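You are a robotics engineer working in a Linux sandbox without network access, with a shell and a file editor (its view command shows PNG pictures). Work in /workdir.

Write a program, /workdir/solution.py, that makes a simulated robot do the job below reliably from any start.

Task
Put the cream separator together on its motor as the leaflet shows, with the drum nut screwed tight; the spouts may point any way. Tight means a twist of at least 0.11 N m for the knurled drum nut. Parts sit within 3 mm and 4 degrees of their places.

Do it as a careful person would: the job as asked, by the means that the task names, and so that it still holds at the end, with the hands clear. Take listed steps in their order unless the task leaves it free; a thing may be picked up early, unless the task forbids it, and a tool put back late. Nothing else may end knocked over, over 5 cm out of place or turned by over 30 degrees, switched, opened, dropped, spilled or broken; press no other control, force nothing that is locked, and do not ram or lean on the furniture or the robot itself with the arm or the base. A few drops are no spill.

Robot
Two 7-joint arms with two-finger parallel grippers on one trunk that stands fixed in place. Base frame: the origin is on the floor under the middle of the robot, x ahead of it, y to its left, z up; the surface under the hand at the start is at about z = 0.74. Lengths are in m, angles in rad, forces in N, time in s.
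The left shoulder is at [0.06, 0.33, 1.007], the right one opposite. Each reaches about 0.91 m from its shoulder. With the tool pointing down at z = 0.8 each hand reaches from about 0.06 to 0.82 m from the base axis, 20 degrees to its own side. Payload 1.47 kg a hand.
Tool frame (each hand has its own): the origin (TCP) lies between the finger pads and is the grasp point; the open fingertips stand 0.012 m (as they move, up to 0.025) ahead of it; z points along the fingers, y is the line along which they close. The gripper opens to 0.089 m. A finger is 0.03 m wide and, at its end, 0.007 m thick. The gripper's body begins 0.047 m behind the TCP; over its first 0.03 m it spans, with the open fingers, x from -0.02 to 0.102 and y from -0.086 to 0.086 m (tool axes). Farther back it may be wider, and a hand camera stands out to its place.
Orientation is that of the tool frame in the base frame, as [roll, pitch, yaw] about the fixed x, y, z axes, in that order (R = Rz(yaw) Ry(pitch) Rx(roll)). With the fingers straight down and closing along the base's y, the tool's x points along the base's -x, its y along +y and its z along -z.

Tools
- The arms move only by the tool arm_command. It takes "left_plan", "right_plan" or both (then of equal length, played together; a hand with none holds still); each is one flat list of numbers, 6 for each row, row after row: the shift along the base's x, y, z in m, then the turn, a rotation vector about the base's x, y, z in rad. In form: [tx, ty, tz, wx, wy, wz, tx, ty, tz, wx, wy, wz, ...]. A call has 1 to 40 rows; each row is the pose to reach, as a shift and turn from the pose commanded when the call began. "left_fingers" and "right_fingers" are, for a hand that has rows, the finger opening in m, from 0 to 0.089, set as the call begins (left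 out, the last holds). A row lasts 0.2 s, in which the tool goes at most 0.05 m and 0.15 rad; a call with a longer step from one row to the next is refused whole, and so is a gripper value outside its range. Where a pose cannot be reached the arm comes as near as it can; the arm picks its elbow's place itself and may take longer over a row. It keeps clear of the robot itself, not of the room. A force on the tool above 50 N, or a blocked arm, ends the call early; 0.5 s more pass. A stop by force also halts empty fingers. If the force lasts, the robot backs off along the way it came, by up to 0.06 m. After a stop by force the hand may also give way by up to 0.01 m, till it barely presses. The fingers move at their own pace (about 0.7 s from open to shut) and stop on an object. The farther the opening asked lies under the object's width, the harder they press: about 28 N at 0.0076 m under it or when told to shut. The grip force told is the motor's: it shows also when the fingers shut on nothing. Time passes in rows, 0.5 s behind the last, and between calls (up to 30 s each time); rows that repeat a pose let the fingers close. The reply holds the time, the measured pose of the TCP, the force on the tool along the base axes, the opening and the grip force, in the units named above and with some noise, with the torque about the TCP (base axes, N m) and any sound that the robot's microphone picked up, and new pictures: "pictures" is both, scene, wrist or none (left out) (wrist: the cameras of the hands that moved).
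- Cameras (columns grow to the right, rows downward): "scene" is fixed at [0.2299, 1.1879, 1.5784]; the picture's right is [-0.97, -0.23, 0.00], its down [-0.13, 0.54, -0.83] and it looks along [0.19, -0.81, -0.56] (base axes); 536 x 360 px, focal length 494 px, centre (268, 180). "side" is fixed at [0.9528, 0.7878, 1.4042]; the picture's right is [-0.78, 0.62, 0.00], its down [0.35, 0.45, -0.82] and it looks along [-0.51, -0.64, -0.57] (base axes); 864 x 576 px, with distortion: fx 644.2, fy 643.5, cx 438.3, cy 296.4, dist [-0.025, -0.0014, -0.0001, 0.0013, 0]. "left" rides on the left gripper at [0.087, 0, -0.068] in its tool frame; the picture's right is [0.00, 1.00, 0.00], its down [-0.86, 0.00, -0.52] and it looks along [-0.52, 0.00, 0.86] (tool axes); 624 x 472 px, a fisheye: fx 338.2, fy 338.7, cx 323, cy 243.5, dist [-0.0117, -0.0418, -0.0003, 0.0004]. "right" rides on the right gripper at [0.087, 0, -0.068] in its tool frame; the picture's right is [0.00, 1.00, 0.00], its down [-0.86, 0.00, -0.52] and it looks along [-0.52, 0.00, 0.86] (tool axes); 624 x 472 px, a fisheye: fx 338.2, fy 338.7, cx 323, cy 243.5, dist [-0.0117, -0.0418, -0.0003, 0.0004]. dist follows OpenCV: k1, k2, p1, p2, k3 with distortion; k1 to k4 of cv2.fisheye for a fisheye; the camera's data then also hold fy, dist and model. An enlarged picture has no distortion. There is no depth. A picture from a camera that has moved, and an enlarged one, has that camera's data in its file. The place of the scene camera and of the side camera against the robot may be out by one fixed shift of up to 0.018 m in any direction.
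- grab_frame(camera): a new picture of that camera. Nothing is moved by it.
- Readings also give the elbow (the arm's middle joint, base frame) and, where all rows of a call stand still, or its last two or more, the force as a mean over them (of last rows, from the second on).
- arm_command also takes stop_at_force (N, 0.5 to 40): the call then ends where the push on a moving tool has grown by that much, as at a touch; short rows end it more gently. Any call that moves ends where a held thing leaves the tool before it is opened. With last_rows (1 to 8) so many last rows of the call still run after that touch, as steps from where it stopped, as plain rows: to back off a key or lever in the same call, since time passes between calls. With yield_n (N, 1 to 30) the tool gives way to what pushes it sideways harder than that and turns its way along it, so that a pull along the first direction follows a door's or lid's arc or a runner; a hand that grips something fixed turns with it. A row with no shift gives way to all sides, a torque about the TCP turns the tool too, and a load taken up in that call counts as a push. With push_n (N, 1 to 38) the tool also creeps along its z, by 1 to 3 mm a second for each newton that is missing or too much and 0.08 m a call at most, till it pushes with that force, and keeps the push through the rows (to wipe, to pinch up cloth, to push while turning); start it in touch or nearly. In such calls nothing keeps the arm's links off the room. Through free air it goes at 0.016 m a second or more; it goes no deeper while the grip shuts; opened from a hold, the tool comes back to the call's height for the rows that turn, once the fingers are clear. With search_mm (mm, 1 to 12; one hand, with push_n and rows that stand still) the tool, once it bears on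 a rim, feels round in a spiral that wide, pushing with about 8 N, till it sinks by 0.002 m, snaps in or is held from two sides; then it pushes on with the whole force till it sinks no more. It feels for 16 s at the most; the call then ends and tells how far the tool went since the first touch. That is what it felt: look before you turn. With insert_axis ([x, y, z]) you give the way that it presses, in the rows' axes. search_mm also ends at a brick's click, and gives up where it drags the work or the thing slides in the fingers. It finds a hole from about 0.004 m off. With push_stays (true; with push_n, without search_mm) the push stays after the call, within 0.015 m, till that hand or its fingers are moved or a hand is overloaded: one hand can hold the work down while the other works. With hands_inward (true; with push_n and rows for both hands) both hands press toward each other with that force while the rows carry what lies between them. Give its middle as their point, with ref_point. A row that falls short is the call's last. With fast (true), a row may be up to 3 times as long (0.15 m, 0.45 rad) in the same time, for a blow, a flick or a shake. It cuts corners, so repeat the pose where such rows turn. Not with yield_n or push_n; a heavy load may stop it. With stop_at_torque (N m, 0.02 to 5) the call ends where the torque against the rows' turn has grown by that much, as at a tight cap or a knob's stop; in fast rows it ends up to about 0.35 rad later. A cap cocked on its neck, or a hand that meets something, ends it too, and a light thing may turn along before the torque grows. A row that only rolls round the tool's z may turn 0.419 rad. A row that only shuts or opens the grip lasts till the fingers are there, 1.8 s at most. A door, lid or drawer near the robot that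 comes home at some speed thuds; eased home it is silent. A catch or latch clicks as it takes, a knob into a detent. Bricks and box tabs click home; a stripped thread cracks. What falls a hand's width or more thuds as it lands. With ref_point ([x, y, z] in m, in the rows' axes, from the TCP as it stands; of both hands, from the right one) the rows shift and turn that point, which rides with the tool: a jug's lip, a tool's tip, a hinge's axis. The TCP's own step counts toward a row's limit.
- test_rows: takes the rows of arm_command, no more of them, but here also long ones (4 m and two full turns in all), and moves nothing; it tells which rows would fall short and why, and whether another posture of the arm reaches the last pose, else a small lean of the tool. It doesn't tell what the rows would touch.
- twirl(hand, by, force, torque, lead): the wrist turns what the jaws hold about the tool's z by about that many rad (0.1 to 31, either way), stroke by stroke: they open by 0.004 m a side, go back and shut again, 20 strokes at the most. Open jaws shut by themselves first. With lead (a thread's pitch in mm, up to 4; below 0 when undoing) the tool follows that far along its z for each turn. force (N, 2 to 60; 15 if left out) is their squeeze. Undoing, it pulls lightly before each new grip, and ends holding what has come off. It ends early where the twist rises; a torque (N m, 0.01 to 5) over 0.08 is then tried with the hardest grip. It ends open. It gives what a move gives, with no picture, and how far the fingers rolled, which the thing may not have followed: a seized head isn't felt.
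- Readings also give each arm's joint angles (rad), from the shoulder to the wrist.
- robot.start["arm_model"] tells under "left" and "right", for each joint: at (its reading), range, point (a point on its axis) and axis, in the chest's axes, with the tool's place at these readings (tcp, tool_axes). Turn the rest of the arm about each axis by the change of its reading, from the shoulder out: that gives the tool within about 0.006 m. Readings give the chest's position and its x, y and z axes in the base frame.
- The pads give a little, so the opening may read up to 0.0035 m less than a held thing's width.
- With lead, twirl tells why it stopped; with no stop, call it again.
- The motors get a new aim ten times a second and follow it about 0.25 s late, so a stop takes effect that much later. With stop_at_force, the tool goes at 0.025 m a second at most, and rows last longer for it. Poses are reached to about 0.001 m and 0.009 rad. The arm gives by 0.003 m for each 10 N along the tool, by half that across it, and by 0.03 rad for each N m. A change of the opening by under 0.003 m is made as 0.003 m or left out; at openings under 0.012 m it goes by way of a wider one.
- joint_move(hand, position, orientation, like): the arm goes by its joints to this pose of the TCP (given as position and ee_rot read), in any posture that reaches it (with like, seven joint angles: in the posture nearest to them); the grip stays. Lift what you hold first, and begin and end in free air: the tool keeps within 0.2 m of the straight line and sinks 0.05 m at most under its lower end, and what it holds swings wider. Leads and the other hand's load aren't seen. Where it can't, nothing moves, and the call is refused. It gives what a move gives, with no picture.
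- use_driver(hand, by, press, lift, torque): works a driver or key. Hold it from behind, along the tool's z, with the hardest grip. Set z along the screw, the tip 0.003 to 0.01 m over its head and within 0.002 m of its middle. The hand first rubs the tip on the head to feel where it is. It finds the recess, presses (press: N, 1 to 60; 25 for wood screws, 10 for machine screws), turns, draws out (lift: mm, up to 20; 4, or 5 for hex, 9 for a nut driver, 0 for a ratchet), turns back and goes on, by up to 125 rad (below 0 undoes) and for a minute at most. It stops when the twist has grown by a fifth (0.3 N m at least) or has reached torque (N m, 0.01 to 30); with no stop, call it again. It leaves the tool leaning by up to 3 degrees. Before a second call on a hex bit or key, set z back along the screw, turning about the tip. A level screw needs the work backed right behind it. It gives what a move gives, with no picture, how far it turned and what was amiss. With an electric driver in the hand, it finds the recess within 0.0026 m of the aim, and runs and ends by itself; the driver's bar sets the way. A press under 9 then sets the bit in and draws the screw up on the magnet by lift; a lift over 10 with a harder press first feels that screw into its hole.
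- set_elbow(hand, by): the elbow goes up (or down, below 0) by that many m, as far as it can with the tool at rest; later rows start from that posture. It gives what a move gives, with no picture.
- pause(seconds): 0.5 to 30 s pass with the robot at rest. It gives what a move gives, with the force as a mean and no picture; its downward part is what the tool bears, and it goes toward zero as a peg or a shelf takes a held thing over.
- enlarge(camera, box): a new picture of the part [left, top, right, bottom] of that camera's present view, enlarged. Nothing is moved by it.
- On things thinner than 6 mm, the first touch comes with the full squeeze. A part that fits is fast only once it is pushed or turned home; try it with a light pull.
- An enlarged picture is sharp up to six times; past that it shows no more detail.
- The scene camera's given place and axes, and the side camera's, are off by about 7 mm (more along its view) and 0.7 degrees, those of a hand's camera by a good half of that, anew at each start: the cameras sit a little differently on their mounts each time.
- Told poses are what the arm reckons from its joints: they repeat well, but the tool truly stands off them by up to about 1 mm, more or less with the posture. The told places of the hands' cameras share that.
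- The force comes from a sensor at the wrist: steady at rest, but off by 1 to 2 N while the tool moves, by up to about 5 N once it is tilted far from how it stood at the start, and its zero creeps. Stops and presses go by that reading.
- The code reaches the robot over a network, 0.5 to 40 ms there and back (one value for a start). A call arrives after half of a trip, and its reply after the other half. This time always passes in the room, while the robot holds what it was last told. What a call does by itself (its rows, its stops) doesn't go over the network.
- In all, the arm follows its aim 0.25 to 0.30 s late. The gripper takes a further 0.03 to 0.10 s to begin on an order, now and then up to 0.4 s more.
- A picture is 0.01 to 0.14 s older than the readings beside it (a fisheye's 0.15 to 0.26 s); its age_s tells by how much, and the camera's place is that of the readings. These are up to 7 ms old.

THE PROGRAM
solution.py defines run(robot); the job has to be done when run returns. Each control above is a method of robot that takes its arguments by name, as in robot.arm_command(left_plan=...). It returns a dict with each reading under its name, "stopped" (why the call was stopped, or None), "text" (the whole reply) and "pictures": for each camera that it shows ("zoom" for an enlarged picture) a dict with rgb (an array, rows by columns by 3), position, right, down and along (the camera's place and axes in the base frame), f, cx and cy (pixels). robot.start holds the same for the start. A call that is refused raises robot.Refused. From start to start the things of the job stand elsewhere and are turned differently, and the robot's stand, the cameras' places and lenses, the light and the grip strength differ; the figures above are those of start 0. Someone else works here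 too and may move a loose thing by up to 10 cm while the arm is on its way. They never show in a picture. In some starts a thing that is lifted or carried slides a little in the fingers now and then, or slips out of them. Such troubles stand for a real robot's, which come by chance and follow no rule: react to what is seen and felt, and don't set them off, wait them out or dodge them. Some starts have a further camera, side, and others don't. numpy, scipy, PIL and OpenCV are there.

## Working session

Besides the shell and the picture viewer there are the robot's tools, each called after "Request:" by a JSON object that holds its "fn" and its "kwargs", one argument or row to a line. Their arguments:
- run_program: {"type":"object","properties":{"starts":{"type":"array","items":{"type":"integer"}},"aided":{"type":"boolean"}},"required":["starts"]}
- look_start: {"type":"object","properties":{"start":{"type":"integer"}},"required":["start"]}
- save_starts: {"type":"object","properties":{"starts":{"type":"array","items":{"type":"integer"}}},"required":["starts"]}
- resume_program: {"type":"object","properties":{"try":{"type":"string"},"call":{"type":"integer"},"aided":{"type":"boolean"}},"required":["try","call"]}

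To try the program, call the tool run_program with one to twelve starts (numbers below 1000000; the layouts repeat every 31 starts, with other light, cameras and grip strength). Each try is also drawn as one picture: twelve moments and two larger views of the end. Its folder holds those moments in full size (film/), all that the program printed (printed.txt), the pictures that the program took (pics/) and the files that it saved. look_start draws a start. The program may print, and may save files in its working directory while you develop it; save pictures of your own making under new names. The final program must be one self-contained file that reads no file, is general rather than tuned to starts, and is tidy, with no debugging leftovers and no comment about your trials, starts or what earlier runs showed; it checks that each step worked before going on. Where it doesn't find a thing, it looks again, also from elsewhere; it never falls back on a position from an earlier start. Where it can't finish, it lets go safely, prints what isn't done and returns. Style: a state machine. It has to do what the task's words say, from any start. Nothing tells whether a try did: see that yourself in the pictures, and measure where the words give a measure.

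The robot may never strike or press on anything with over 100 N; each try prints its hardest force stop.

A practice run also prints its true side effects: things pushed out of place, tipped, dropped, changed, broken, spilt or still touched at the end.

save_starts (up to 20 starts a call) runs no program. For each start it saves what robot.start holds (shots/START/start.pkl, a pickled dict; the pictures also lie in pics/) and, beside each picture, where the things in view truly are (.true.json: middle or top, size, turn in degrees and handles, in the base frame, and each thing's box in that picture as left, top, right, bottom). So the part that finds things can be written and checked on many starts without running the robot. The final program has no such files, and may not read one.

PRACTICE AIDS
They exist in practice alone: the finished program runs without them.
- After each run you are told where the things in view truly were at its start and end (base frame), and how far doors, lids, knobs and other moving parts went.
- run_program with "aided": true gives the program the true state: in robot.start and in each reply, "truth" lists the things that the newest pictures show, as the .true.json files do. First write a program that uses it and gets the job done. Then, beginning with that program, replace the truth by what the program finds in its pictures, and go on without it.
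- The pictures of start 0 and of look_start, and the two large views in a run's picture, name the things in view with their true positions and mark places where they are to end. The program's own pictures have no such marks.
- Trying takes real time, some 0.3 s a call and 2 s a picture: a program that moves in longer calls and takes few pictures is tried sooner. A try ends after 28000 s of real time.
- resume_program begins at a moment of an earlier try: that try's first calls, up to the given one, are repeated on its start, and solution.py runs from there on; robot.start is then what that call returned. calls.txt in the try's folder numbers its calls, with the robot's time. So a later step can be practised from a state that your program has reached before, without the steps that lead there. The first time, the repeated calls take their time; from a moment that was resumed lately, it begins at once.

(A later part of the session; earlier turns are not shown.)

```bash
cd /workdir; ls -la . dev runs | head -120
```

```text
.:
total 48
drwxr-xr-x  7 agent agent 4096 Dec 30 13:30 .
drwxr-xr-x 22 root  root  4096 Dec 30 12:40 ..
drwxr-xr-x  2 agent agent 4096 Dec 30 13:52 dev
-rw-r--r--  1 agent agent  781 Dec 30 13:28 mont.py
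drwxr-xr-x  2 agent agent 4096 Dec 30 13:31 pics
drwxr-xr-x  6 agent agent 4096 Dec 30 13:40 runs
drwxr-xr-x 34 agent agent 4096 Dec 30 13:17 shots
-rw-r--r--  1 agent agent 6712 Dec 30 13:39 solution.py
drwxr-xr-x  3 agent agent 4096 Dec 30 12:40 start0
-rw-r--r--  1 agent agent  316 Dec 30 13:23 tl.py

dev:
total 88
drwxr-xr-x 2 agent agent  4096 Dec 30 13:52 .
drwxr-xr-x 7 agent agent  4096 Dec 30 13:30 ..
-rw-r--r-- 1 agent agent  2540 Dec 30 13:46 ba.pkl
-rw-r--r-- 1 agent agent  4680 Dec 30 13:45 ba.py
-rw-r--r-- 1 agent agent  1104 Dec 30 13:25 e1.py
-rw-r--r-- 1 agent agent  3117 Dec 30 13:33 e2.py
-rw-r--r-- 1 agent agent  3604 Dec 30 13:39 e3.py
-rw-r--r-- 1 agent agent  1530 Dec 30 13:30 geo.py
-rw-r--r-- 1 agent agent  1051 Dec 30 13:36 handpics.py
-rw-r--r-- 1 agent agent  3108 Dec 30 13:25 lib.py
-rw-r--r-- 1 agent agent  4375 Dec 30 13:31 measure.py
-rw-r--r-- 1 agent agent  1049 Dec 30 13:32 ortho.py
-rw-r--r-- 1 agent agent 21297 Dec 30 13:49 p1_vision.py
-rw-r--r-- 1 agent agent  1356 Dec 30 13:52 t_col.py
-rw-r--r-- 1 agent agent  1903 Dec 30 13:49 t_sweep.py

runs:
total 24
drwxr-xr-x 6 agent agent 4096 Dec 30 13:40 .
drwxr-xr-x 7 agent agent 4096 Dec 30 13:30 ..
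drwxr-xr-x 4 agent agent 4096 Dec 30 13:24 003_start0
drwxr-xr-x 4 agent agent 4096 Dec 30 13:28 004_start0
drwxr-xr-x 4 agent agent 4096 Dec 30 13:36 005_start0
drwxr-xr-x 4 agent agent 4096 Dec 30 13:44 006_start0
```

```bash
cd /workdir; cat dev/p1_vision.py
```

```text
"""Puts the cream separator together on its motor, in the order of the leaflet.

Every part is a body of revolution.  The hand cameras find the parts by the
edges of their profiles, and a state machine picks, carries, seats and checks
them one by one.  Lengths are in metres and angles in radians unless marked.
"""
from dataclasses import dataclass

import cv2
import numpy as np
from scipy import ndimage
from scipy.spatial.transform import Rotation

MM = 0.001
TABLE = 0.74
UP = np.array([0.0, 0.0, 1.0])


def unit(v):
    return v / np.linalg.norm(v, axis=-1, keepdims=True)


def turn(vector):
    return Rotation.from_rotvec(vector).as_matrix()


def heading(angle):
    return np.array([np.cos(angle), np.sin(angle), 0.0])


def apart(a, b):
    """Distance of two points as seen from above."""
    return float(np.hypot(a[0] - b[0], a[1] - b[1]))


def grid(*axes):
    return np.stack(np.meshgrid(*axes, indexing="ij"), -1).reshape(-1, len(axes))


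def span(reach, step):
    n = int(np.ceil(reach / step - 1e-9))
    return np.arange(-n, n + 1) * step


# ------------------------------------------------------------------ shapes

class Shape:
    """A body of revolution.  The profile, as (radius, height) in mm, runs up
    the outside and down the inside; `soft` names its corners that are round."""

    def __init__(self, name, profile, soft=(), tint=None):
        self.name, self.soft, self.tint = name, soft, tint
        self.profile = np.array(profile, float) * MM
        self.radius, self.height = self.profile.max(0)
        step = np.diff(self.profile, axis=0)
        self.normals = unit(np.c_[step[:, 1], -step[:, 0]])

    def outline(self, eye, spacing):
        """Points and tangents of the edges seen from `eye`, in its own frame."""
        points, tangents = [], []
        far, toward = np.hypot(eye[0], eye[1]) + 1e-9, np.arctan2(eye[1], eye[0])
        for i, (r, z) in enumerate(self.profile):
            a = np.linspace(0, 2 * np.pi, int(2 * np.pi * r / spacing), endpoint=False) + i
            if i in self.soft:
                before, after = (n[0] * (far * np.cos(a - toward) - r) + n[1] * (eye[2] - z)
                                 for n in (self.normals[i - 1], self.normals[i]))
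                a = a[before * after < 0]
            points.append(np.c_[r * np.cos(a), r * np.sin(a), np.full(len(a), z)])
            tangents.append(np.c_[-np.sin(a), np.cos(a), np.zeros(len(a))])
        for low, high, n in zip(self.profile, self.profile[1:], self.normals):
            count = int(np.linalg.norm(high - low) / spacing)
            if n[0] < 0.1 or count == 0:
                continue
            grazing = (n[0] * low[0] - n[1] * (eye[2] - low[1])) / (n[0] * far)
            if abs(grazing) < 1:
                r, z = (low + np.outer((np.arange(count) + 0.5) / count, high - low)).T
                for a in toward + np.arccos(grazing) * np.array([1, -1]):
                    points.append(np.outer(r, heading(a)) + np.outer(z, UP))
                    along = unit((high - low)[0] * heading(a) + (high - low)[1] * UP)
                    tangents.append(np.tile(along, (count, 1)))
        points, tangents = np.vstack(points), np.vstack(tangents)
        seen = ~self.hides(points, eye)
        return points[seen], tangents[seen]

    def hides(self, points, eye):
        """Which of the points this body hides from `eye`, in its own frame."""
        d = unit(eye - points)
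        hidden = np.zeros(len(points), bool)
        for (r1, z1), (r2, z2) in zip(self.profile, self.profile[1:]):
            if z1 == z2:
                t = (z1 - points[:, 2]) / (d[:, 2] + 1e-12)
                r = np.hypot(*(points[:, :2] + t[:, None] * d[:, :2]).T)
                hidden |= (t > 0.4 * MM) & (r > min(r1, r2)) & (r < max(r1, r2))
                continue
            slope = (r2 - r1) / (z2 - z1)
            r = r1 + slope * (points[:, 2] - z1)
            a = d[:, 0] ** 2 + d[:, 1] ** 2 - (slope * d[:, 2]) ** 2 + 1e-12
            b = (points[:, :2] * d[:, :2]).sum(1) - r * slope * d[:, 2]
            square = b * b - a * ((points[:, :2] ** 2).sum(1) - r * r)
            for sign in (1, -1):
                t = (sign * np.sqrt(np.maximum(square, 0)) - b) / a
                z = points[:, 2] + t * d[:, 2]
                hidden |= (square > 0) & (t > 0.4 * MM) & (z > min(z1, z2)) & (z < max(z1, z2))
        return hidden

    def skin(self, count=16):
        """Points spread over the faces, in its own frame."""
        area = (self.profile[:-1, 0] + self.profile[1:, 0]) \
            * np.linalg.norm(np.diff(self.profile, axis=0), axis=1)
        total = np.r_[0, np.cumsum(area)]
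        share = (np.arange(count * count) + 0.5) / count ** 2 * total[-1]
        r, z = (np.interp(share, total, column) for column in self.profile.T)
        a = np.arange(len(r)) * 2.4
        return np.c_[r * np.cos(a), r * np.sin(a), z]


MOTOR = Shape("motor", [
    (79, 0), (79, 6), (78, 10), (71, 48), (68, 56), (62, 60), (53, 61), (53, 94), (48.4, 94),
    (46.9, 91.6), (46.9, 60), (12.4, 60), (12.4, 63), (5, 63), (5, 85), (3.1, 89), (0, 89)],
    soft=(1, 2, 3, 4, 5, 14), tint="pale")
BASE = Shape("drum base", [
    (0, 0), (36, 0), (36, 7.6), (32.1, 8.6), (12.5, 8.6), (12.5, 24), (11.7, 24.8), (9, 24.8),
    (9, 73.8), (7.5, 75.7), (0, 75.7)], soft=(7,), tint="steel")
CONE = Shape("drum cone", [
    (12, 15.5), (30.4, 0), (12.6, 17.2), (12.6, 23), (11.9, 24), (10.5, 24), (9.5, 23),
    (9.5, 15.4)], tint="steel")
HOOD = Shape("drum hood", [
    (35.6, 0), (35.6, 29.2), (15.5, 49), (15.5, 56), (14.8, 57.1), (10.6, 57.1), (9.6, 56.1),
    (9.6, 48.3)], tint="steel")
NUT = Shape("drum nut", [
    (15.5, 0), (15.5, 12), (14.8, 13.1), (10.3, 13.1), (9.4, 12.1), (9.4, 1)], tint="brass")
SKIM = Shape("skim milk spout", [
    (58.2, 6), (58.2, 32), (56.1, 32), (55.1, 30.6), (55.1, 9), (41.3, 9), (41.3, 19), (39.1, 19),
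    (39.1, 6)], tint="blue")
CREAM = Shape("cream spout", [
    (58.2, 6), (58.2, 32), (56.1, 32), (55.1, 30.6), (55.1, 9), (31.3, 9), (31.3, 19), (29, 19),
    (29, 6)], tint="yellow")
CHAMBER = Shape("float chamber", [
    (58.1, 6), (58.1, 9.4), (36.2, 9.4), (36.2, 34), (33.8, 34), (33, 32.8), (33, 9.6),
    (2.8, 9.6)], tint="pale")
FLOAT = Shape("float", [(0, 0), (28.5, 0), (28.5, 11.7), (27, 13.2), (0, 13.2)], tint="red")
HOPPER = Shape("milk hopper", [
    (41, 7), (75.1, 35.5), (75.1, 58), (73.8, 58), (73.8, 36.6), (40, 9.6), (10.6, 9.6),
    (10.6, 25.6), (7, 25.6), (5.6, 24), (5.6, 10)], tint="steel")
PLUG = Shape("hopper plug", [
    (0, 0), (3.2, 0), (4.8, 2.5), (4.8, 14), (8, 14), (8, 17.3), (4.4, 17.3), (4.4, 45.5),
    (9, 45.5), (11, 47.5), (11, 61), (10.2, 63), (8.2, 64), (0, 64)],
    soft=(1, 2, 3, 6, 7, 8, 9, 10, 11, 12), tint="black")
BLOCK = Shape("round block", [
    (24, 0), (24, 19), (23.2, 20), (6.7, 20), (5.7, 19), (5.7, 5)], tint="wood")


@dataclass(eq=False)
class Body:
    """A shape somewhere: `foot` is the lower end of its axis."""
    shape: Shape
    foot: np.ndarray
    axis: np.ndarray = None
    score: float = 0.0
    pipe: float = None

    def __post_init__(self):
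        self.foot = np.array(self.foot, float)
        self.axis = UP if self.axis is None else unit(np.array(self.axis, float))

    @property
    def frame(self):
        x = unit(np.cross(np.eye(3)[np.argmin(np.abs(self.axis))], self.axis))
        return np.c_[x, np.cross(self.axis, x), self.axis]

    @property
    def tilt(self):
        return float(np.arccos(np.clip(self.axis[2], -1, 1)))

    def at(self, height):
        return self.foot + self.axis * height

    def moved(self, shift, twist=np.zeros(3), pivot=np.zeros(3)):
        rotation = turn(twist)
        return Body(self.shape, pivot + shift + rotation @ (self.foot - pivot),
                    rotation @ self.axis, self.score, self.pipe)

    def outline(self, eye, spacing):
        frame = self.frame
        points, tangents = self.shape.outline((eye - self.foot) @ frame, spacing)
        return self.foot + points @ frame.T, tangents @ frame.T

    def hides(self, points, eye):
        frame = self.frame
        return self.shape.hides((points - self.foot) @ frame, (eye - self.foot) @ frame)

    def rings(self, count=24):
        a = np.linspace(0, 2 * np.pi, count, endpoint=False)
        own = [np.c_[r * np.cos(a), r * np.sin(a), np.full(count, z)] for r, z in self.shape.profile]
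        return self.foot + np.vstack(own) @ self.frame.T


# ------------------------------------------------------------------ pictures

def fingertip(opening):
    """How far the fingertips stand ahead of the TCP."""
    return np.sqrt(0.055 ** 2 - (opening / 2 - 0.0085) ** 2) - 0.0297


def hand_boxes(opening):
    """Corners (low, high) in the tool frame of what a hand's camera sees of the hand."""
    w, tip = opening / 2, fingertip(opening)
    boxes = [((-0.03, -0.055, -0.15), (0.03, 0.055, -0.046))]
    for x, near, far, back, front in ((0.017, -0.001, 0.009, 0.042, -0.001),
                                      (0.011, 0.0, 0.017, 0.042, 0.007),
                                      (0.016, -0.01, 0.045, 0.11, 0.038)):
        boxes.append(((-x, w + near, tip - back), (x, w + far, tip - front)))
        boxes.append(((-x, -w - far, tip - back), (x, -w - near, tip - front)))
    return np.array(boxes)


class View:
    """A picture from a hand's camera.  `mount` corrects the told place of the
    camera: a shift and a turn in the camera's own axes."""
    BINS = 8

    def __init__(self, picture, tool, opening, mount):
        self.picture, self.tool, self.opening = picture, tool, opening
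        self.f, self.fy = picture["f"], picture.get("fy", picture["f"])
        self.middle = np.array([picture["cx"], picture["cy"]])
        self.fisheye = picture["dist"] if picture.get("model") == "fisheye" else None
        self.remount(mount)
        self.rgb = picture["rgb"]
        self.size = np.array(self.rgb.shape[1::-1])
        self.tone = cv2.GaussianBlur(np.sqrt(self.rgb.astype(np.float32) + 4), (0, 0), 0.7)
        self.dx, self.dy = (cv2.Sobel(self.tone, cv2.CV_32F, i, 1 - i) / 8 for i in (1, 0))
        self.grain = 0.02 + float(np.median(np.linalg.norm(self.dx, axis=2)))
        self.maps = {}

    def remount(self, mount):
        axes = np.array([self.picture[k] for k in ("right", "down", "along")], float).T
        self.eye = self.picture["position"] + axes @ mount[:3]
        self.axes = axes @ turn(mount[3:])

    def project(self, points):
        c = (np.atleast_2d(points) - self.eye) @ self.axes
        if self.fisheye is None:
            scale = 1 / np.maximum(c[:, 2], 1e-3)
        else:
            r = np.hypot(c[:, 0], c[:, 1]) + 1e-9
            t = np.arctan2(r, c[:, 2])
            bent = t * np.polyval([*self.fisheye[::-1], 1], t * t)
            scale = np.where(t < 1.25, bent, 10) / r
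        return self.middle + c[:, :2] * scale[:, None] * [self.f, self.fy]

    def pixel(self, point):
        """How much a pixel covers at a point."""
        return np.linalg.norm(point - self.eye) / self.f

    def shows(self, points, pixels):
        """Which points lie in the picture and are not behind the hand."""
        good = ((pixels > 3) & (pixels < self.size - 4)).all(1)
        if self.fisheye is not None:
            good &= np.linalg.norm(pixels - self.middle, axis=1) < 0.92 * self.f
        position, axes = self.tool
        eye = (self.eye - position) @ axes
        rays = (points - position) @ axes - eye + 1e-12
        for box in hand_boxes(self.opening):
            t = (box[:, None] - eye) / rays
            enter, leave = t.min(0).max(1), t.max(0).min(1)
            good &= ~((enter < leave) & (enter < 1) & (leave > 0))
        return good

    def edges(self, body, spacing, others=()):
        """The body's visible edge points, their pixels and their normals there,
        and what share of its outline they are."""
        points, tangents = body.outline(self.eye, spacing)
        pixels = self.project(points)
        along = unit(self.project(points + 0.1 * MM * tangents) - pixels + 1e-12)
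        good = self.shows(points, pixels)
        for other in others:
            good &= ~other.hides(points, self.eye)
        normals = np.c_[-along[:, 1], along[:, 0]]
        return points[good], pixels[good], normals[good], good.sum() / max(len(good), 1)

    def edge_maps(self, slack):
        """For each direction, how much an edge across it lies within `slack` pixels."""
        slack = int(round(slack))
        if 0 not in self.maps:
            angles = np.arange(self.BINS) * np.pi / self.BINS
            slopes = [np.linalg.norm(self.dx * np.cos(a) + self.dy * np.sin(a), axis=2)
                      .astype(np.float32) for a in angles]
            maps = []
            for k, slope in enumerate(slopes):
                crest = slope - 0.6 * slopes[k - self.BINS // 2] \
                    - 0.5 * cv2.blur(slope, (9, 9)) - 0.5 * self.grain
                crest = np.maximum(crest, 0)
                maps.append(crest / (crest + 1.5 * self.grain))
            self.maps[0] = np.array(maps, np.float32)
        if slack not in self.maps:
            disc = cv2.getStructuringElement(cv2.MORPH_ELLIPSE, (2 * slack + 1,) * 2)
            self.maps[slack] = np.array([
                cv2.blur(cv2.dilate(m, disc), (slack | 1,) * 2) for m in self.maps[0]])
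        return self.maps[slack]

    def match(self, pixels, normals, slack):
        """Edge strength at pixels (..., n, 2) whose edges have these normals (n, 2)."""
        bins = np.round(np.arctan2(normals[:, 1], normals[:, 0]) / np.pi * self.BINS).astype(int)
        u = np.clip((pixels + 0.5).astype(np.int32), 0, self.size - 1)
        return self.edge_maps(slack)[bins % self.BINS, u[..., 1], u[..., 0]]

    def nearest_edges(self, pixels, normals, width):
        """How far along each normal the likeliest edge lies, and how sure that is."""
        s = span(2 * width + 1.5, 0.5)
        along = np.c_[normals[:, 1], -normals[:, 0]]
        line = 0
        for k in (-1.5, 0, 1.5):
            q = ((pixels + k * along)[:, None] + s[:, None] * normals[:, None]).astype(np.float32)
            line = line + cv2.remap(self.tone, q[..., 0], q[..., 1], cv2.INTER_LINEAR,
                                    borderMode=cv2.BORDER_REPLICATE) / 3
        slope = np.linalg.norm(line[:, 4:] - line[:, :-4], axis=2) / 2
        before, here, after, s = slope[:, :-2], slope[:, 1:-1], slope[:, 2:], s[3:-3]
        peak = np.maximum(here - self.grain, 0) * ((here > before) & (here >= after))
        sure = peak / (peak + 3 * self.grain) * np.exp(-0.5 * (s / width) ** 2)
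        best = (np.arange(len(pixels)), sure.argmax(1))
        bend = np.maximum(2 * here[best] - before[best] - after[best], 1e-6)
        return s[best[1]] + np.clip(0.25 * (after[best] - before[best]) / bend, -0.25, 0.25), sure[best]

    def colours(self, points):
        u = np.clip((self.project(points) + 0.5).astype(int), 0, self.size - 1)
        return self.rgb[u[:, 1], u[:, 0]].astype(float)

    def cover(self, bodies):
        """The pixels that the bodies take up."""
        mask = np.zeros(self.rgb.shape[:2], np.uint8)
        for body in bodies:
            pixels = np.clip(self.project(body.rings()), -4000, 4000)
            cv2.fillConvexPoly(mask, cv2.convexHull(pixels.astype(np.int32)), 1)
        return mask


# ------------------------------------------------------------------ finding and fitting

def flow(view, points, moves, pivot):
    """Pixel motion (n, 2, k) of the points for each of the moves (k, 6)."""
    here, tiny = view.project(points), 1e-3
    return np.stack([(view.project(points + tiny * (m[:3] + np.cross(m[3:], points - pivot))) - here)
                     / tiny for m in moves], -1)


def rate(view, body, others=()):
    """How well the picture bears out the body (0 to 1), and how much of it is in view."""
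    pixel = view.pixel(body.foot)
    _, pixels, normals, share = view.edges(body, max(3 * pixel, 1 * MM), others)
    if len(pixels) < 8:
        return 0.0, 0.0
    return float(view.match(pixels, normals, 1).mean()), share


def scan(view, body, moves, amounts, step, pivot, others=()):
    """The body, moved by those of the amounts (m, k) of the moves (k, 6) that fit best."""
    spacing = max(body.shape.radius / 14, 2 * view.pixel(body.foot))
    points, pixels, normals, _ = view.edges(body, spacing, others)
    if len(points) < 8:
        return body
    motion = flow(view, points, moves, pivot).astype(np.float32)
    slack = max(0.55 * step / view.pixel(body.foot), 1)
    scores = np.concatenate([
        view.match(pixels + np.einsum("nik,mk->mni", motion, batch), normals, slack).mean(1)
        for batch in np.array_split(amounts, len(amounts) // 1000 + 1)])
    best = amounts[scores.argmax()] @ moves
    return body.moved(best[:3], best[3:], pivot)


def refine(view, body, moves, pivot, others=(), widths=(3, 2, 1.5, 1.2, 1)):
    """Pulls the body's edges onto those of the picture.  Each of the moves (k, 6)
    is as large as the pose may be expected to be off in that way."""
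    total = np.zeros(len(moves))
    for width in widths:
        spacing = max(3 * view.pixel(body.foot), 0.7 * MM)
        points, pixels, normals, _ = view.edges(body, spacing, others)
        if len(points) < 8:
            break
        gaps, sure = view.nearest_edges(pixels, normals, width)
        slopes = np.einsum("nik,ni->nk", flow(view, points, moves, pivot), normals)
        step = np.zeros(len(moves))
        for _ in range(3):
            weight = 0.1 * sure / (1 + ((gaps - slopes @ step) / (0.6 * width)) ** 2)
            step = np.linalg.solve(slopes.T @ (slopes * weight[:, None]) + np.eye(len(moves)),
                                   slopes.T @ (gaps * weight) - total)
        total += step
        body = body.moved(*np.split(step @ moves, 2), pivot)
    body = body.moved(np.zeros(3))
    body.score = rate(view, body, others)[0]
    return body


def locate(view, body, reach, others=(), rise=0.7 * MM, lean=0.0):
    """The standing body near where it is expected, to within `reach` sideways."""
    moves, pivot = np.eye(6), body.at(body.shape.height / 2)
    while reach > 1.5 * view.pixel(body.foot):
        step = max(reach / 10, view.pixel(body.foot))
        body = scan(view, body, moves[:2], grid(span(reach, step), span(reach, step)),
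                    step, pivot, others)
        reach = 2.5 * step if reach > 10 * view.pixel(body.foot) else 0
    doubt = np.array([3 * MM, 3 * MM, rise, lean, lean, 0])
    return refine(view, body, (moves * doubt[:, None])[doubt > 0], body.at(body.shape.height / 2), others)


def sweep(views, body, corner, count, known):
    """Scores of the body when set down at each point of a grid on the table."""
    step, tile = 2.5 * MM, 24
    offsets = (grid(np.arange(tile), np.arange(tile)) - (tile - 1) / 2) * step
    sums, weights = np.zeros((2, count[0] * tile, count[1] * tile))
    for view in views:
        free = 1 - view.cover(known)
        score, weight = np.zeros((2,) + sums.shape)
        for i, j in np.ndindex(*count):
            middle = corner + (np.array([i, j]) * tile + (tile - 1) / 2) * step
            there = body.moved(np.r_[middle - body.foot[:2], 0])
            pixel = view.pixel(there.foot)
            around = view.project(there.foot)[0]
            if pixel > 2.2 * MM or (around < -40).any() or (around > view.size + 40).any():
                continue
            points, tangents = there.outline(view.eye, max(body.shape.radius / 5, 3 * MM))
            pixels = view.project(points)
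            along = unit(view.project(points + 0.1 * MM * tangents) - pixels + 1e-12)
            motion = flow(view, points, np.eye(6)[:2], there.foot)
            spots = pixels + np.einsum("nik,mk->mni", motion, offsets)
            u = np.clip((spots + 0.5).astype(np.int32), 0, view.size - 1)
            good = (free * open_pixels(view))[u[..., 1], u[..., 0]]
            strength = view.match(spots, np.c_[-along[:, 1], along[:, 0]], max(1.3 * MM / pixel, 1))
            cell = np.s_[i * tile:(i + 1) * tile, j * tile:(j + 1) * tile]
            share = good.mean(1)
            score[cell] = ((strength * good).mean(1) / np.maximum(share, 0.7)).reshape(tile, tile)
            weight[cell] = (share ** 3 * (MM / pixel) ** 3).reshape(tile, tile)
        sums += ndimage.maximum_filter(score, 3) * weight
        weights += weight
    return sums / np.maximum(weights, 0.1), step


def open_pixels(view):
    """The pixels that look past the hand."""
    if "open" not in view.maps:
        mask = np.zeros(view.rgb.shape[:2], np.uint8)
        mask[3:-3, 3:-3] = 1
        if view.fisheye is not None:
            rows, columns = np.indices(mask.shape)
            mask[np.hypot(columns - view.middle[0], rows - view.middle[1]) > 0.92 * view.f] = 0
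        position, axes = view.tool
        for box in hand_boxes(view.opening):
            points = grid(*np.linspace(*box, 6).T) @ axes.T + position
            points = points[unit(points - view.eye) @ view.axes[:, 2] > 0.35]
            if len(points) > 2:
                cv2.fillConvexPoly(mask, cv2.convexHull(view.project(points).astype(np.int32)), 0)
        view.maps["open"] = mask
    return view.maps["open"]
```

```bash
cd /workdir; cat dev/e3.py; cat dev/lib.py; cat dev/t_sweep.py; cat dev/t_col.py; cat tl.py mont.py
```

```text
def RT(phi,lean=0): return Rz(phi)@Ry(-lean)@np.diag([1.,-1,-1])
class Kin:
    def __init__(s,m):
        s.at=np.array(m['at']); s.pt=np.array(m['point']); s.ax=np.array(m['axis']); s.ax/=np.linalg.norm(s.ax,axis=1)[:,None]
        s.tcp=np.array(m['tcp']); s.R0=np.array(m['tool_axes']).T; s.o=np.array([0,0,1.007])
    def fk(s,q):
        R=np.eye(3); t=s.o.copy(); P=[];A=[]
        for Q,p,a in zip(Rot.from_rotvec(s.ax*(q-s.at)[:,None]).as_matrix(),s.pt,s.ax):
            P.append(R@p+t); A.append(R@a); t=t+R@(p-Q@p); R=R@Q
        return R@s.tcp+t,R@s.R0,np.array(P),np.array(A)
    def ik(s,p,phi,lean):
        th=np.arctan2(p[1]-s.pt[0,1],p[0]-s.pt[0,0]); g=s.ax[0,2]
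        q=np.array([g*th,0.3,0,1.7,0,1.0,g*(th-phi)]); Rt=RT(phi,lean); free=[0,1,3,4,5,6]
        for _ in range(30):
            t,R,P,A=s.fk(q); e=np.r_[p-t,0.3*Rot.from_matrix(Rt@R.T).as_rotvec()]
            if np.abs(e).max()<2e-4: return q
            J=np.c_[np.cross(A,t-P),0.3*A].T[:,free]
            d=np.linalg.solve(J.T@J+1e-4*np.eye(6),J.T@e); q[free]+=d*min(1,0.5/np.abs(d).max())
        return None
def run(robot):
    b=B(robot); K={h:Kin(robot.start['arm_model'][h]) for h in ('left','right')}
    def jm(h,p,phi,lean=0):
        p=np.array(p,float); q=K[h].ik(p,phi,lean); t=b.r['time']
        try: b.r=robot.joint_move(hand=h,position=p.tolist(),orientation=Rot.from_matrix(RT(phi,lean)).as_euler('xyz').tolist(),like=q.tolist())
        except robot.Refused as e: print('REFUSED',e); return
        if b.r['stopped']: print('STOP',b.r['stopped'])
        a,R=b.pose(h); dt=b.r['time']-t; b.r=robot.pause(seconds=0.5); a2,R=b.pose(h)
        print(h[0],p.round(3),phi,lean,'dt %.1f'%dt,'err',((a-p)*1000).round(1),((a2-p)*1000).round(1),(Rot.from_matrix(R@RT(phi,lean).T).as_rotvec()*1000).round(0),'dq',(b.r[h+'_joint angles']-q).round(2))
    M=np.array([0.585,0.02,0.82])
    jm('left',[0.42,0.4,1.08],0); print(b.r['text']); jm('right',[0.42,-0.33,1.08],0)
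    for h,sg in (('right',1),('left',-1)):
        jm(h,[0.55,0,1.0],0.6*sg)
        for phi,z,lean,off in ((2.2,0.93,0,0),(0.6,0.93,0,0),(-1.0,0.93,0,0),(-2.2,0.93,0,0),(-1.0,1.03,0,0.03),(0.6,1.0,0.4,0.03),(2.2,1.03,0,0.03),(2.2,0.95,-0.3,0),(0.6,0.89,0,0)):
            phi*=sg
            jm(h,[M[0]-off,M[1],z],phi,lean); b.zoom(h,M,0.075,'motor')
        jm(h,[0.55,0,1.0],0.6*sg)
        items=(('cream',[0.497,-0.16,0.76],0.075),('chamber',[0.441,-0.344,0.757],0.07),('hopper',[0.639,-0.35,0.769],0.09),('plug',[0.609,-0.179,0.772],0.04),('float',[0.775,-0.245,0.746],0.04),('base',[0.727,-0.027,0.778],0.05)) if h=='right' else (('cone',[0.448,0.264,0.752],0.04),('nut',[0.544,0.17,0.746],0.025),('hood',[0.706,0.204,0.768],0.05),('skim',[0.56,0.449,0.756],0.075))
        for n,c,half in items:
            for phi,z in ((1.5,0.06),(0,0.1),(-1.5,0.06)):
                if n in('float','base'): jm(h,[c[0]-0.07,c[1]-(0.03 if n=='base' else 0),0.9],phi,0)
                else: jm(h,[c[0],c[1],c[2]+z+(0.03 if n in ('plug','hopper') else 0.02)],phi)
                b.zoom(h,np.array(c),half*1.1,n)
            p,R=b.pose(h); b.go(h,p+[-0.03,0,0.06])
        jm(h,[0.42,-0.35*sg,1.08],0)
    h='left'; jm(h,[0.55,0.3,0.9],0); c=np.array([0.55,0.3,0.9])
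    for d in ([0,0,0],[0,0,0],[.0003,0,0],[.0003,0,0],[.0003,0,0],[0,.001,0],[0,.001,0],[0,-.001,0],[0,0,-.003],[0,0,-.003],[0,0,-.01],[0,0,-.01],[0,0,-.01],[0,0,0.036],[0,0,0]):
        c=c+d; b.r=robot.arm_command(left_plan=[*map(float,d),0.,0.,0.]*2); a,R=b.pose(h)
        print(d,((a-c)*1000).round(1),(Rot.from_matrix(R@RT(0).T).as_rotvec()*1000).round(0))
    b.save()
import numpy as np, cv2, pickle
from scipy.spatial.transform import Rotation as Rot
DOWN = np.diag([-1.0, 1.0, -1.0])
CAMP = np.array([0.087,0,-0.068])
CAMA = np.array([-0.52,0,0.854]); CAMA/=np.linalg.norm(CAMA)
def Rz(a): return Rot.from_euler('z',a).as_matrix()
def Ry(a): return Rot.from_euler('y',a).as_matrix()
def Rx(a): return Rot.from_euler('x',a).as_matrix()
def unproj(p, uv):
    uv=np.atleast_2d(np.asarray(uv,float))
    x=(uv[:,0]-p['cx'])/p['f']; y=(uv[:,1]-p['cy'])/p.get('fy',p['f'])
    if p.get('model')=='fisheye':
        k=p['dist']; td=np.hypot(x,y); t=td.copy()
        for _ in range(12):
            t2=t*t; t=t-(t*(1+k[0]*t2+k[1]*t2**2+k[2]*t2**3+k[3]*t2**4)-td)/(1+3*k[0]*t2+5*k[1]*t2**2+7*k[2]*t2**3+9*k[3]*t2**4)
        s=np.sin(t)/np.maximum(td,1e-9); d=np.c_[x*s,y*s,np.cos(t)]
    else:
        d=np.c_[x,y,np.ones(len(x))]; d/=np.linalg.norm(d,axis=1)[:,None]
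    return d@np.array([p['right'],p['down'],p['along']])
def proj(p,P):
    c=(np.atleast_2d(P)-p['position'])@np.array([p['right'],p['down'],p['along']]).T
    if p.get('model')=='fisheye':
        k=p['dist']; r=np.hypot(c[:,0],c[:,1]); t=np.arctan2(r,c[:,2]); t2=t*t
        s=t*(1+k[0]*t2+k[1]*t2**2+k[2]*t2**3+k[3]*t2**4)/np.maximum(r,1e-9)
    else: s=1/c[:,2]
    return np.c_[p['cx']+p['f']*c[:,0]*s, p['cy']+p.get('fy',p['f'])*c[:,1]*s]
class B:
    def __init__(s,robot):
        s.robot=robot; s.r=robot.start; s.log=[]
    def pose(s,h):
        return np.array(s.r[h+'_position']), Rot.from_euler('xyz',s.r[h+'_ee_rot']).as_matrix()
    def go(s,h,p,R=None,step=0.045,fingers=None,hold=0,**kw):
        p0,R0=s.pose(h)
        if R is None: R=R0
        d=np.array(p)-p0; w=Rot.from_matrix(R@R0.T).as_rotvec()
        n=int(max(1,np.ceil(np.linalg.norm(d)/step),np.ceil(np.linalg.norm(w)/0.14)))
        rows=[float(x) for i in list(range(1,n+1))+[n]*hold for x in np.r_[d,w]*i/n]
        kw[h+'_plan']=rows
        if fingers is not None: kw[h+'_fingers']=fingers
        s.r=s.robot.arm_command(**kw)
        if s.r['stopped']: print('STOP',s.r['stopped'])
        return s.r
    def grip(s,h,w,n=3):
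        s.r=s.robot.arm_command(**{h+'_plan':[0.0]*6*n,h+'_fingers':w}); return s.r
    def zoom(s,h,P,half,tag=''):
        p,R=s.pose(h)
        c=dict(s.robot.start['pictures'][h]) if h in s.robot.start.get('pictures',{}) else dict(f=338.2,fy=338.7,cx=323.,cy=243.5,dist=[-0.0117, -0.0418, -0.0003, 0.0004],model='fisheye')
        c.update(position=p+R@CAMP,right=R[:,1],along=R@CAMA,down=np.cross(R@CAMA,R[:,1]))
        uv=proj(c,P)[0]; k=c['f']*half/np.linalg.norm(P-c['position'])
        box=[int(max(0,uv[0]-k)),int(max(0,uv[1]-k)),int(min(624,uv[0]+k)),int(min(472,uv[1]+k))]
        z=s.robot.enlarge(camera=h,box=box)
        s.log.append(dict(tag=tag,hand=h,pic=z['pictures']['zoom'],p=p,R=R,P=P,opening=s.r[h+'_opening']))
        return z['pictures']['zoom']
    def save(s,n='log.pkl'): pickle.dump(s.log,open(n,'wb'))
def truthof(r,name): return [t for t in r['truth']['things'] if t['name']==name] if isinstance(r['truth'],dict) else [t for t in r['truth'] if t['name']==name]
import sys,time; sys.path.insert(0,'/workdir/dev'); sys.path.insert(0,'/workdir')
from p1_vision import *; from tl import *
NAMES={'drum base':BASE,'drum cone':CONE,'drum hood':HOOD,'skim milk spout':SKIM,'cream spout':CREAM,'float chamber':CHAMBER,'float':FLOAT,'milk hopper':HOPPER,'hopper plug':PLUG,'knurled drum nut':NUT,'round block':BLOCK}
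def tbodies(T):
    o=[]
    for t in T:
        if t['name'] not in NAMES: continue
        c=np.array(t['centre'][:2]); b=Body(NAMES[t['name']],[0,0,t['foot_top_z'][0]])
        if 'spout' in t['name']:
            a=np.radians(t['yaw']); c=c-np.array([np.cos(a),np.sin(a)])*(t['size'][0]-0.117)/2; b.pipe=a
        b.foot[:2]=c; o.append(b)
    return o
def sviews(s):
    st=start(s); return [View(st['pictures'][h],(np.array(st[h+'_position']),Rotation.from_euler('xyz',st[h+'_ee_rot']).as_matrix()),st[h+'_opening'],np.zeros(6)) for h in ('left','right')]
if __name__=='__main__':
  for s in map(int,sys.argv[1:]):
    V=sviews(s); T=tbodies(truth(s)); known=[]; t0=time.time(); line=[]
    for sh in (MOTOR,HOPPER,SKIM,CREAM,CHAMBER,BASE,HOOD,CONE,FLOAT,BLOCK,NUT,PLUG):
        corner=np.array([0.2,-0.62]); S,step=sweep(V,Body(sh,[0,0,TABLE]),corner,(12,22),known)
        if known: S[int((known[0].foot[0]+0.26-0.2)/step):]=0
        o=[]
        for k in range(4 if sh is CONE else 2):
            i=np.array(np.unravel_index(S.argmax(),S.shape)); p=corner+i*step; sc=S.max(); r=int(sh.radius/step)+4
            S[max(0,i[0]-r):i[0]+r,max(0,i[1]-r):i[1]+r]=0
            ok=any(apart(p,b.foot)<0.015 for b in T if b.shape is sh)
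            o.append('%.2f%s'%(sc,'*' if ok else ''))
            if sh is MOTOR and k==0: known.append(Body(sh,[*p,TABLE])); o.append(str(p.round(3)))
        known+=[b for b in T if b.shape is sh]
        line.append(sh.name.split()[-1][:5]+' '+' '.join(o))
    print(s,'%.0fs'%(time.time()-t0),' | '.join(line))
from t_sweep import *
import collections
np.set_printoptions(precision=2,suppress=True,linewidth=200)
D=collections.defaultdict(list); rng=np.random.default_rng(0)
for s in range(32):
    T=tbodies(truth(s)); 
    for v in sviews(s):
        S,step=sweep([v],Body(MOTOR,[0,0,TABLE]),np.array([0.38,-0.15]),(5,7),[]); m=Body(MOTOR,[*(np.array([0.38,-0.15])+step*np.array(np.unravel_index(S.argmax(),S.shape))),TABLE])
        def col(b):
            P=b.foot+b.shape.skin()@b.frame.T; g=v.shows(P,v.project(P))&~b.hides(P,v.eye)
            if g.sum()<20: return None
            if b is not m and m.hides(P,v.eye).mean()>0.1: return None
            c=v.colours(P[g])+4; return np.median(np.c_[np.log(c[:,0]/c[:,1]),np.log(c[:,2]/c[:,1]),np.log(c.max(1))],0)
        for b in T+[m]:
            if rate(v,b)[1]<0.8 or v.pixel(b.foot)>0.0018: continue
            b2=locate(v,b,0.012) if b is not m else m; c=col(b2)
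            a=np.arange(40)*0.157; P=b2.foot+np.c_[np.cos(a),np.sin(a),0*a]*(b.shape.radius+0.02); t=v.colours(P)+4; t=np.median(np.c_[np.log(t[:,0]/t[:,1]),np.log(t[:,2]/t[:,1]),np.log(t.max(1))],0)
            if c is not None: D[b.shape.name].append(np.r_[c,c[2]-t[2],c[0]-t[0]]); D['table'].append(np.r_[t,0,0])
for k,v in D.items():
    v=np.array(v); print('%-16s'%k,len(v),*[np.percentile(v[:,i],[0,5,50,95,100]) for i in range(5)])
import json,glob,pickle,numpy as np
def truth(s):
    th={}
    for f in sorted(glob.glob(f'shots/{s}/pics/*.true.json')):
        for t in json.load(open(f))['things']:
            th[(t['name'],tuple(t['centre']))]=t
    return list(th.values())
def start(s): return pickle.load(open(f'shots/{s}/start.pkl','rb'))
import sys,glob
from PIL import Image, ImageDraw
def mont(files,out,cols=3,size=520,rot=0):
    ims=[Image.open(f) if isinstance(f,str) else Image.fromarray(f) for f in files]
    h=int(size*ims[0].size[1]/ims[0].size[0])
    rows=(len(ims)+cols-1)//cols
    W=Image.new('RGB',(size*cols,h*rows))
    for i,im in enumerate(ims):
        im=im.rotate(rot); im.thumbnail((size,h)) if im.size[0]>size else None
        if im.size[0]<size: im=im.resize((size,int(size*im.size[1]/im.size[0])),Image.BICUBIC)
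        ImageDraw.Draw(im).text((4,4),files[i].split('/')[-1] if isinstance(files[i],str) else str(i),fill=(255,255,0))
        W.paste(im,(size*(i%cols),h*(i//cols)))
    W.save(out)
if __name__=='__main__':
    mont(sys.argv[4:],sys.argv[1],int(sys.argv[2]),int(sys.argv[3]))
```

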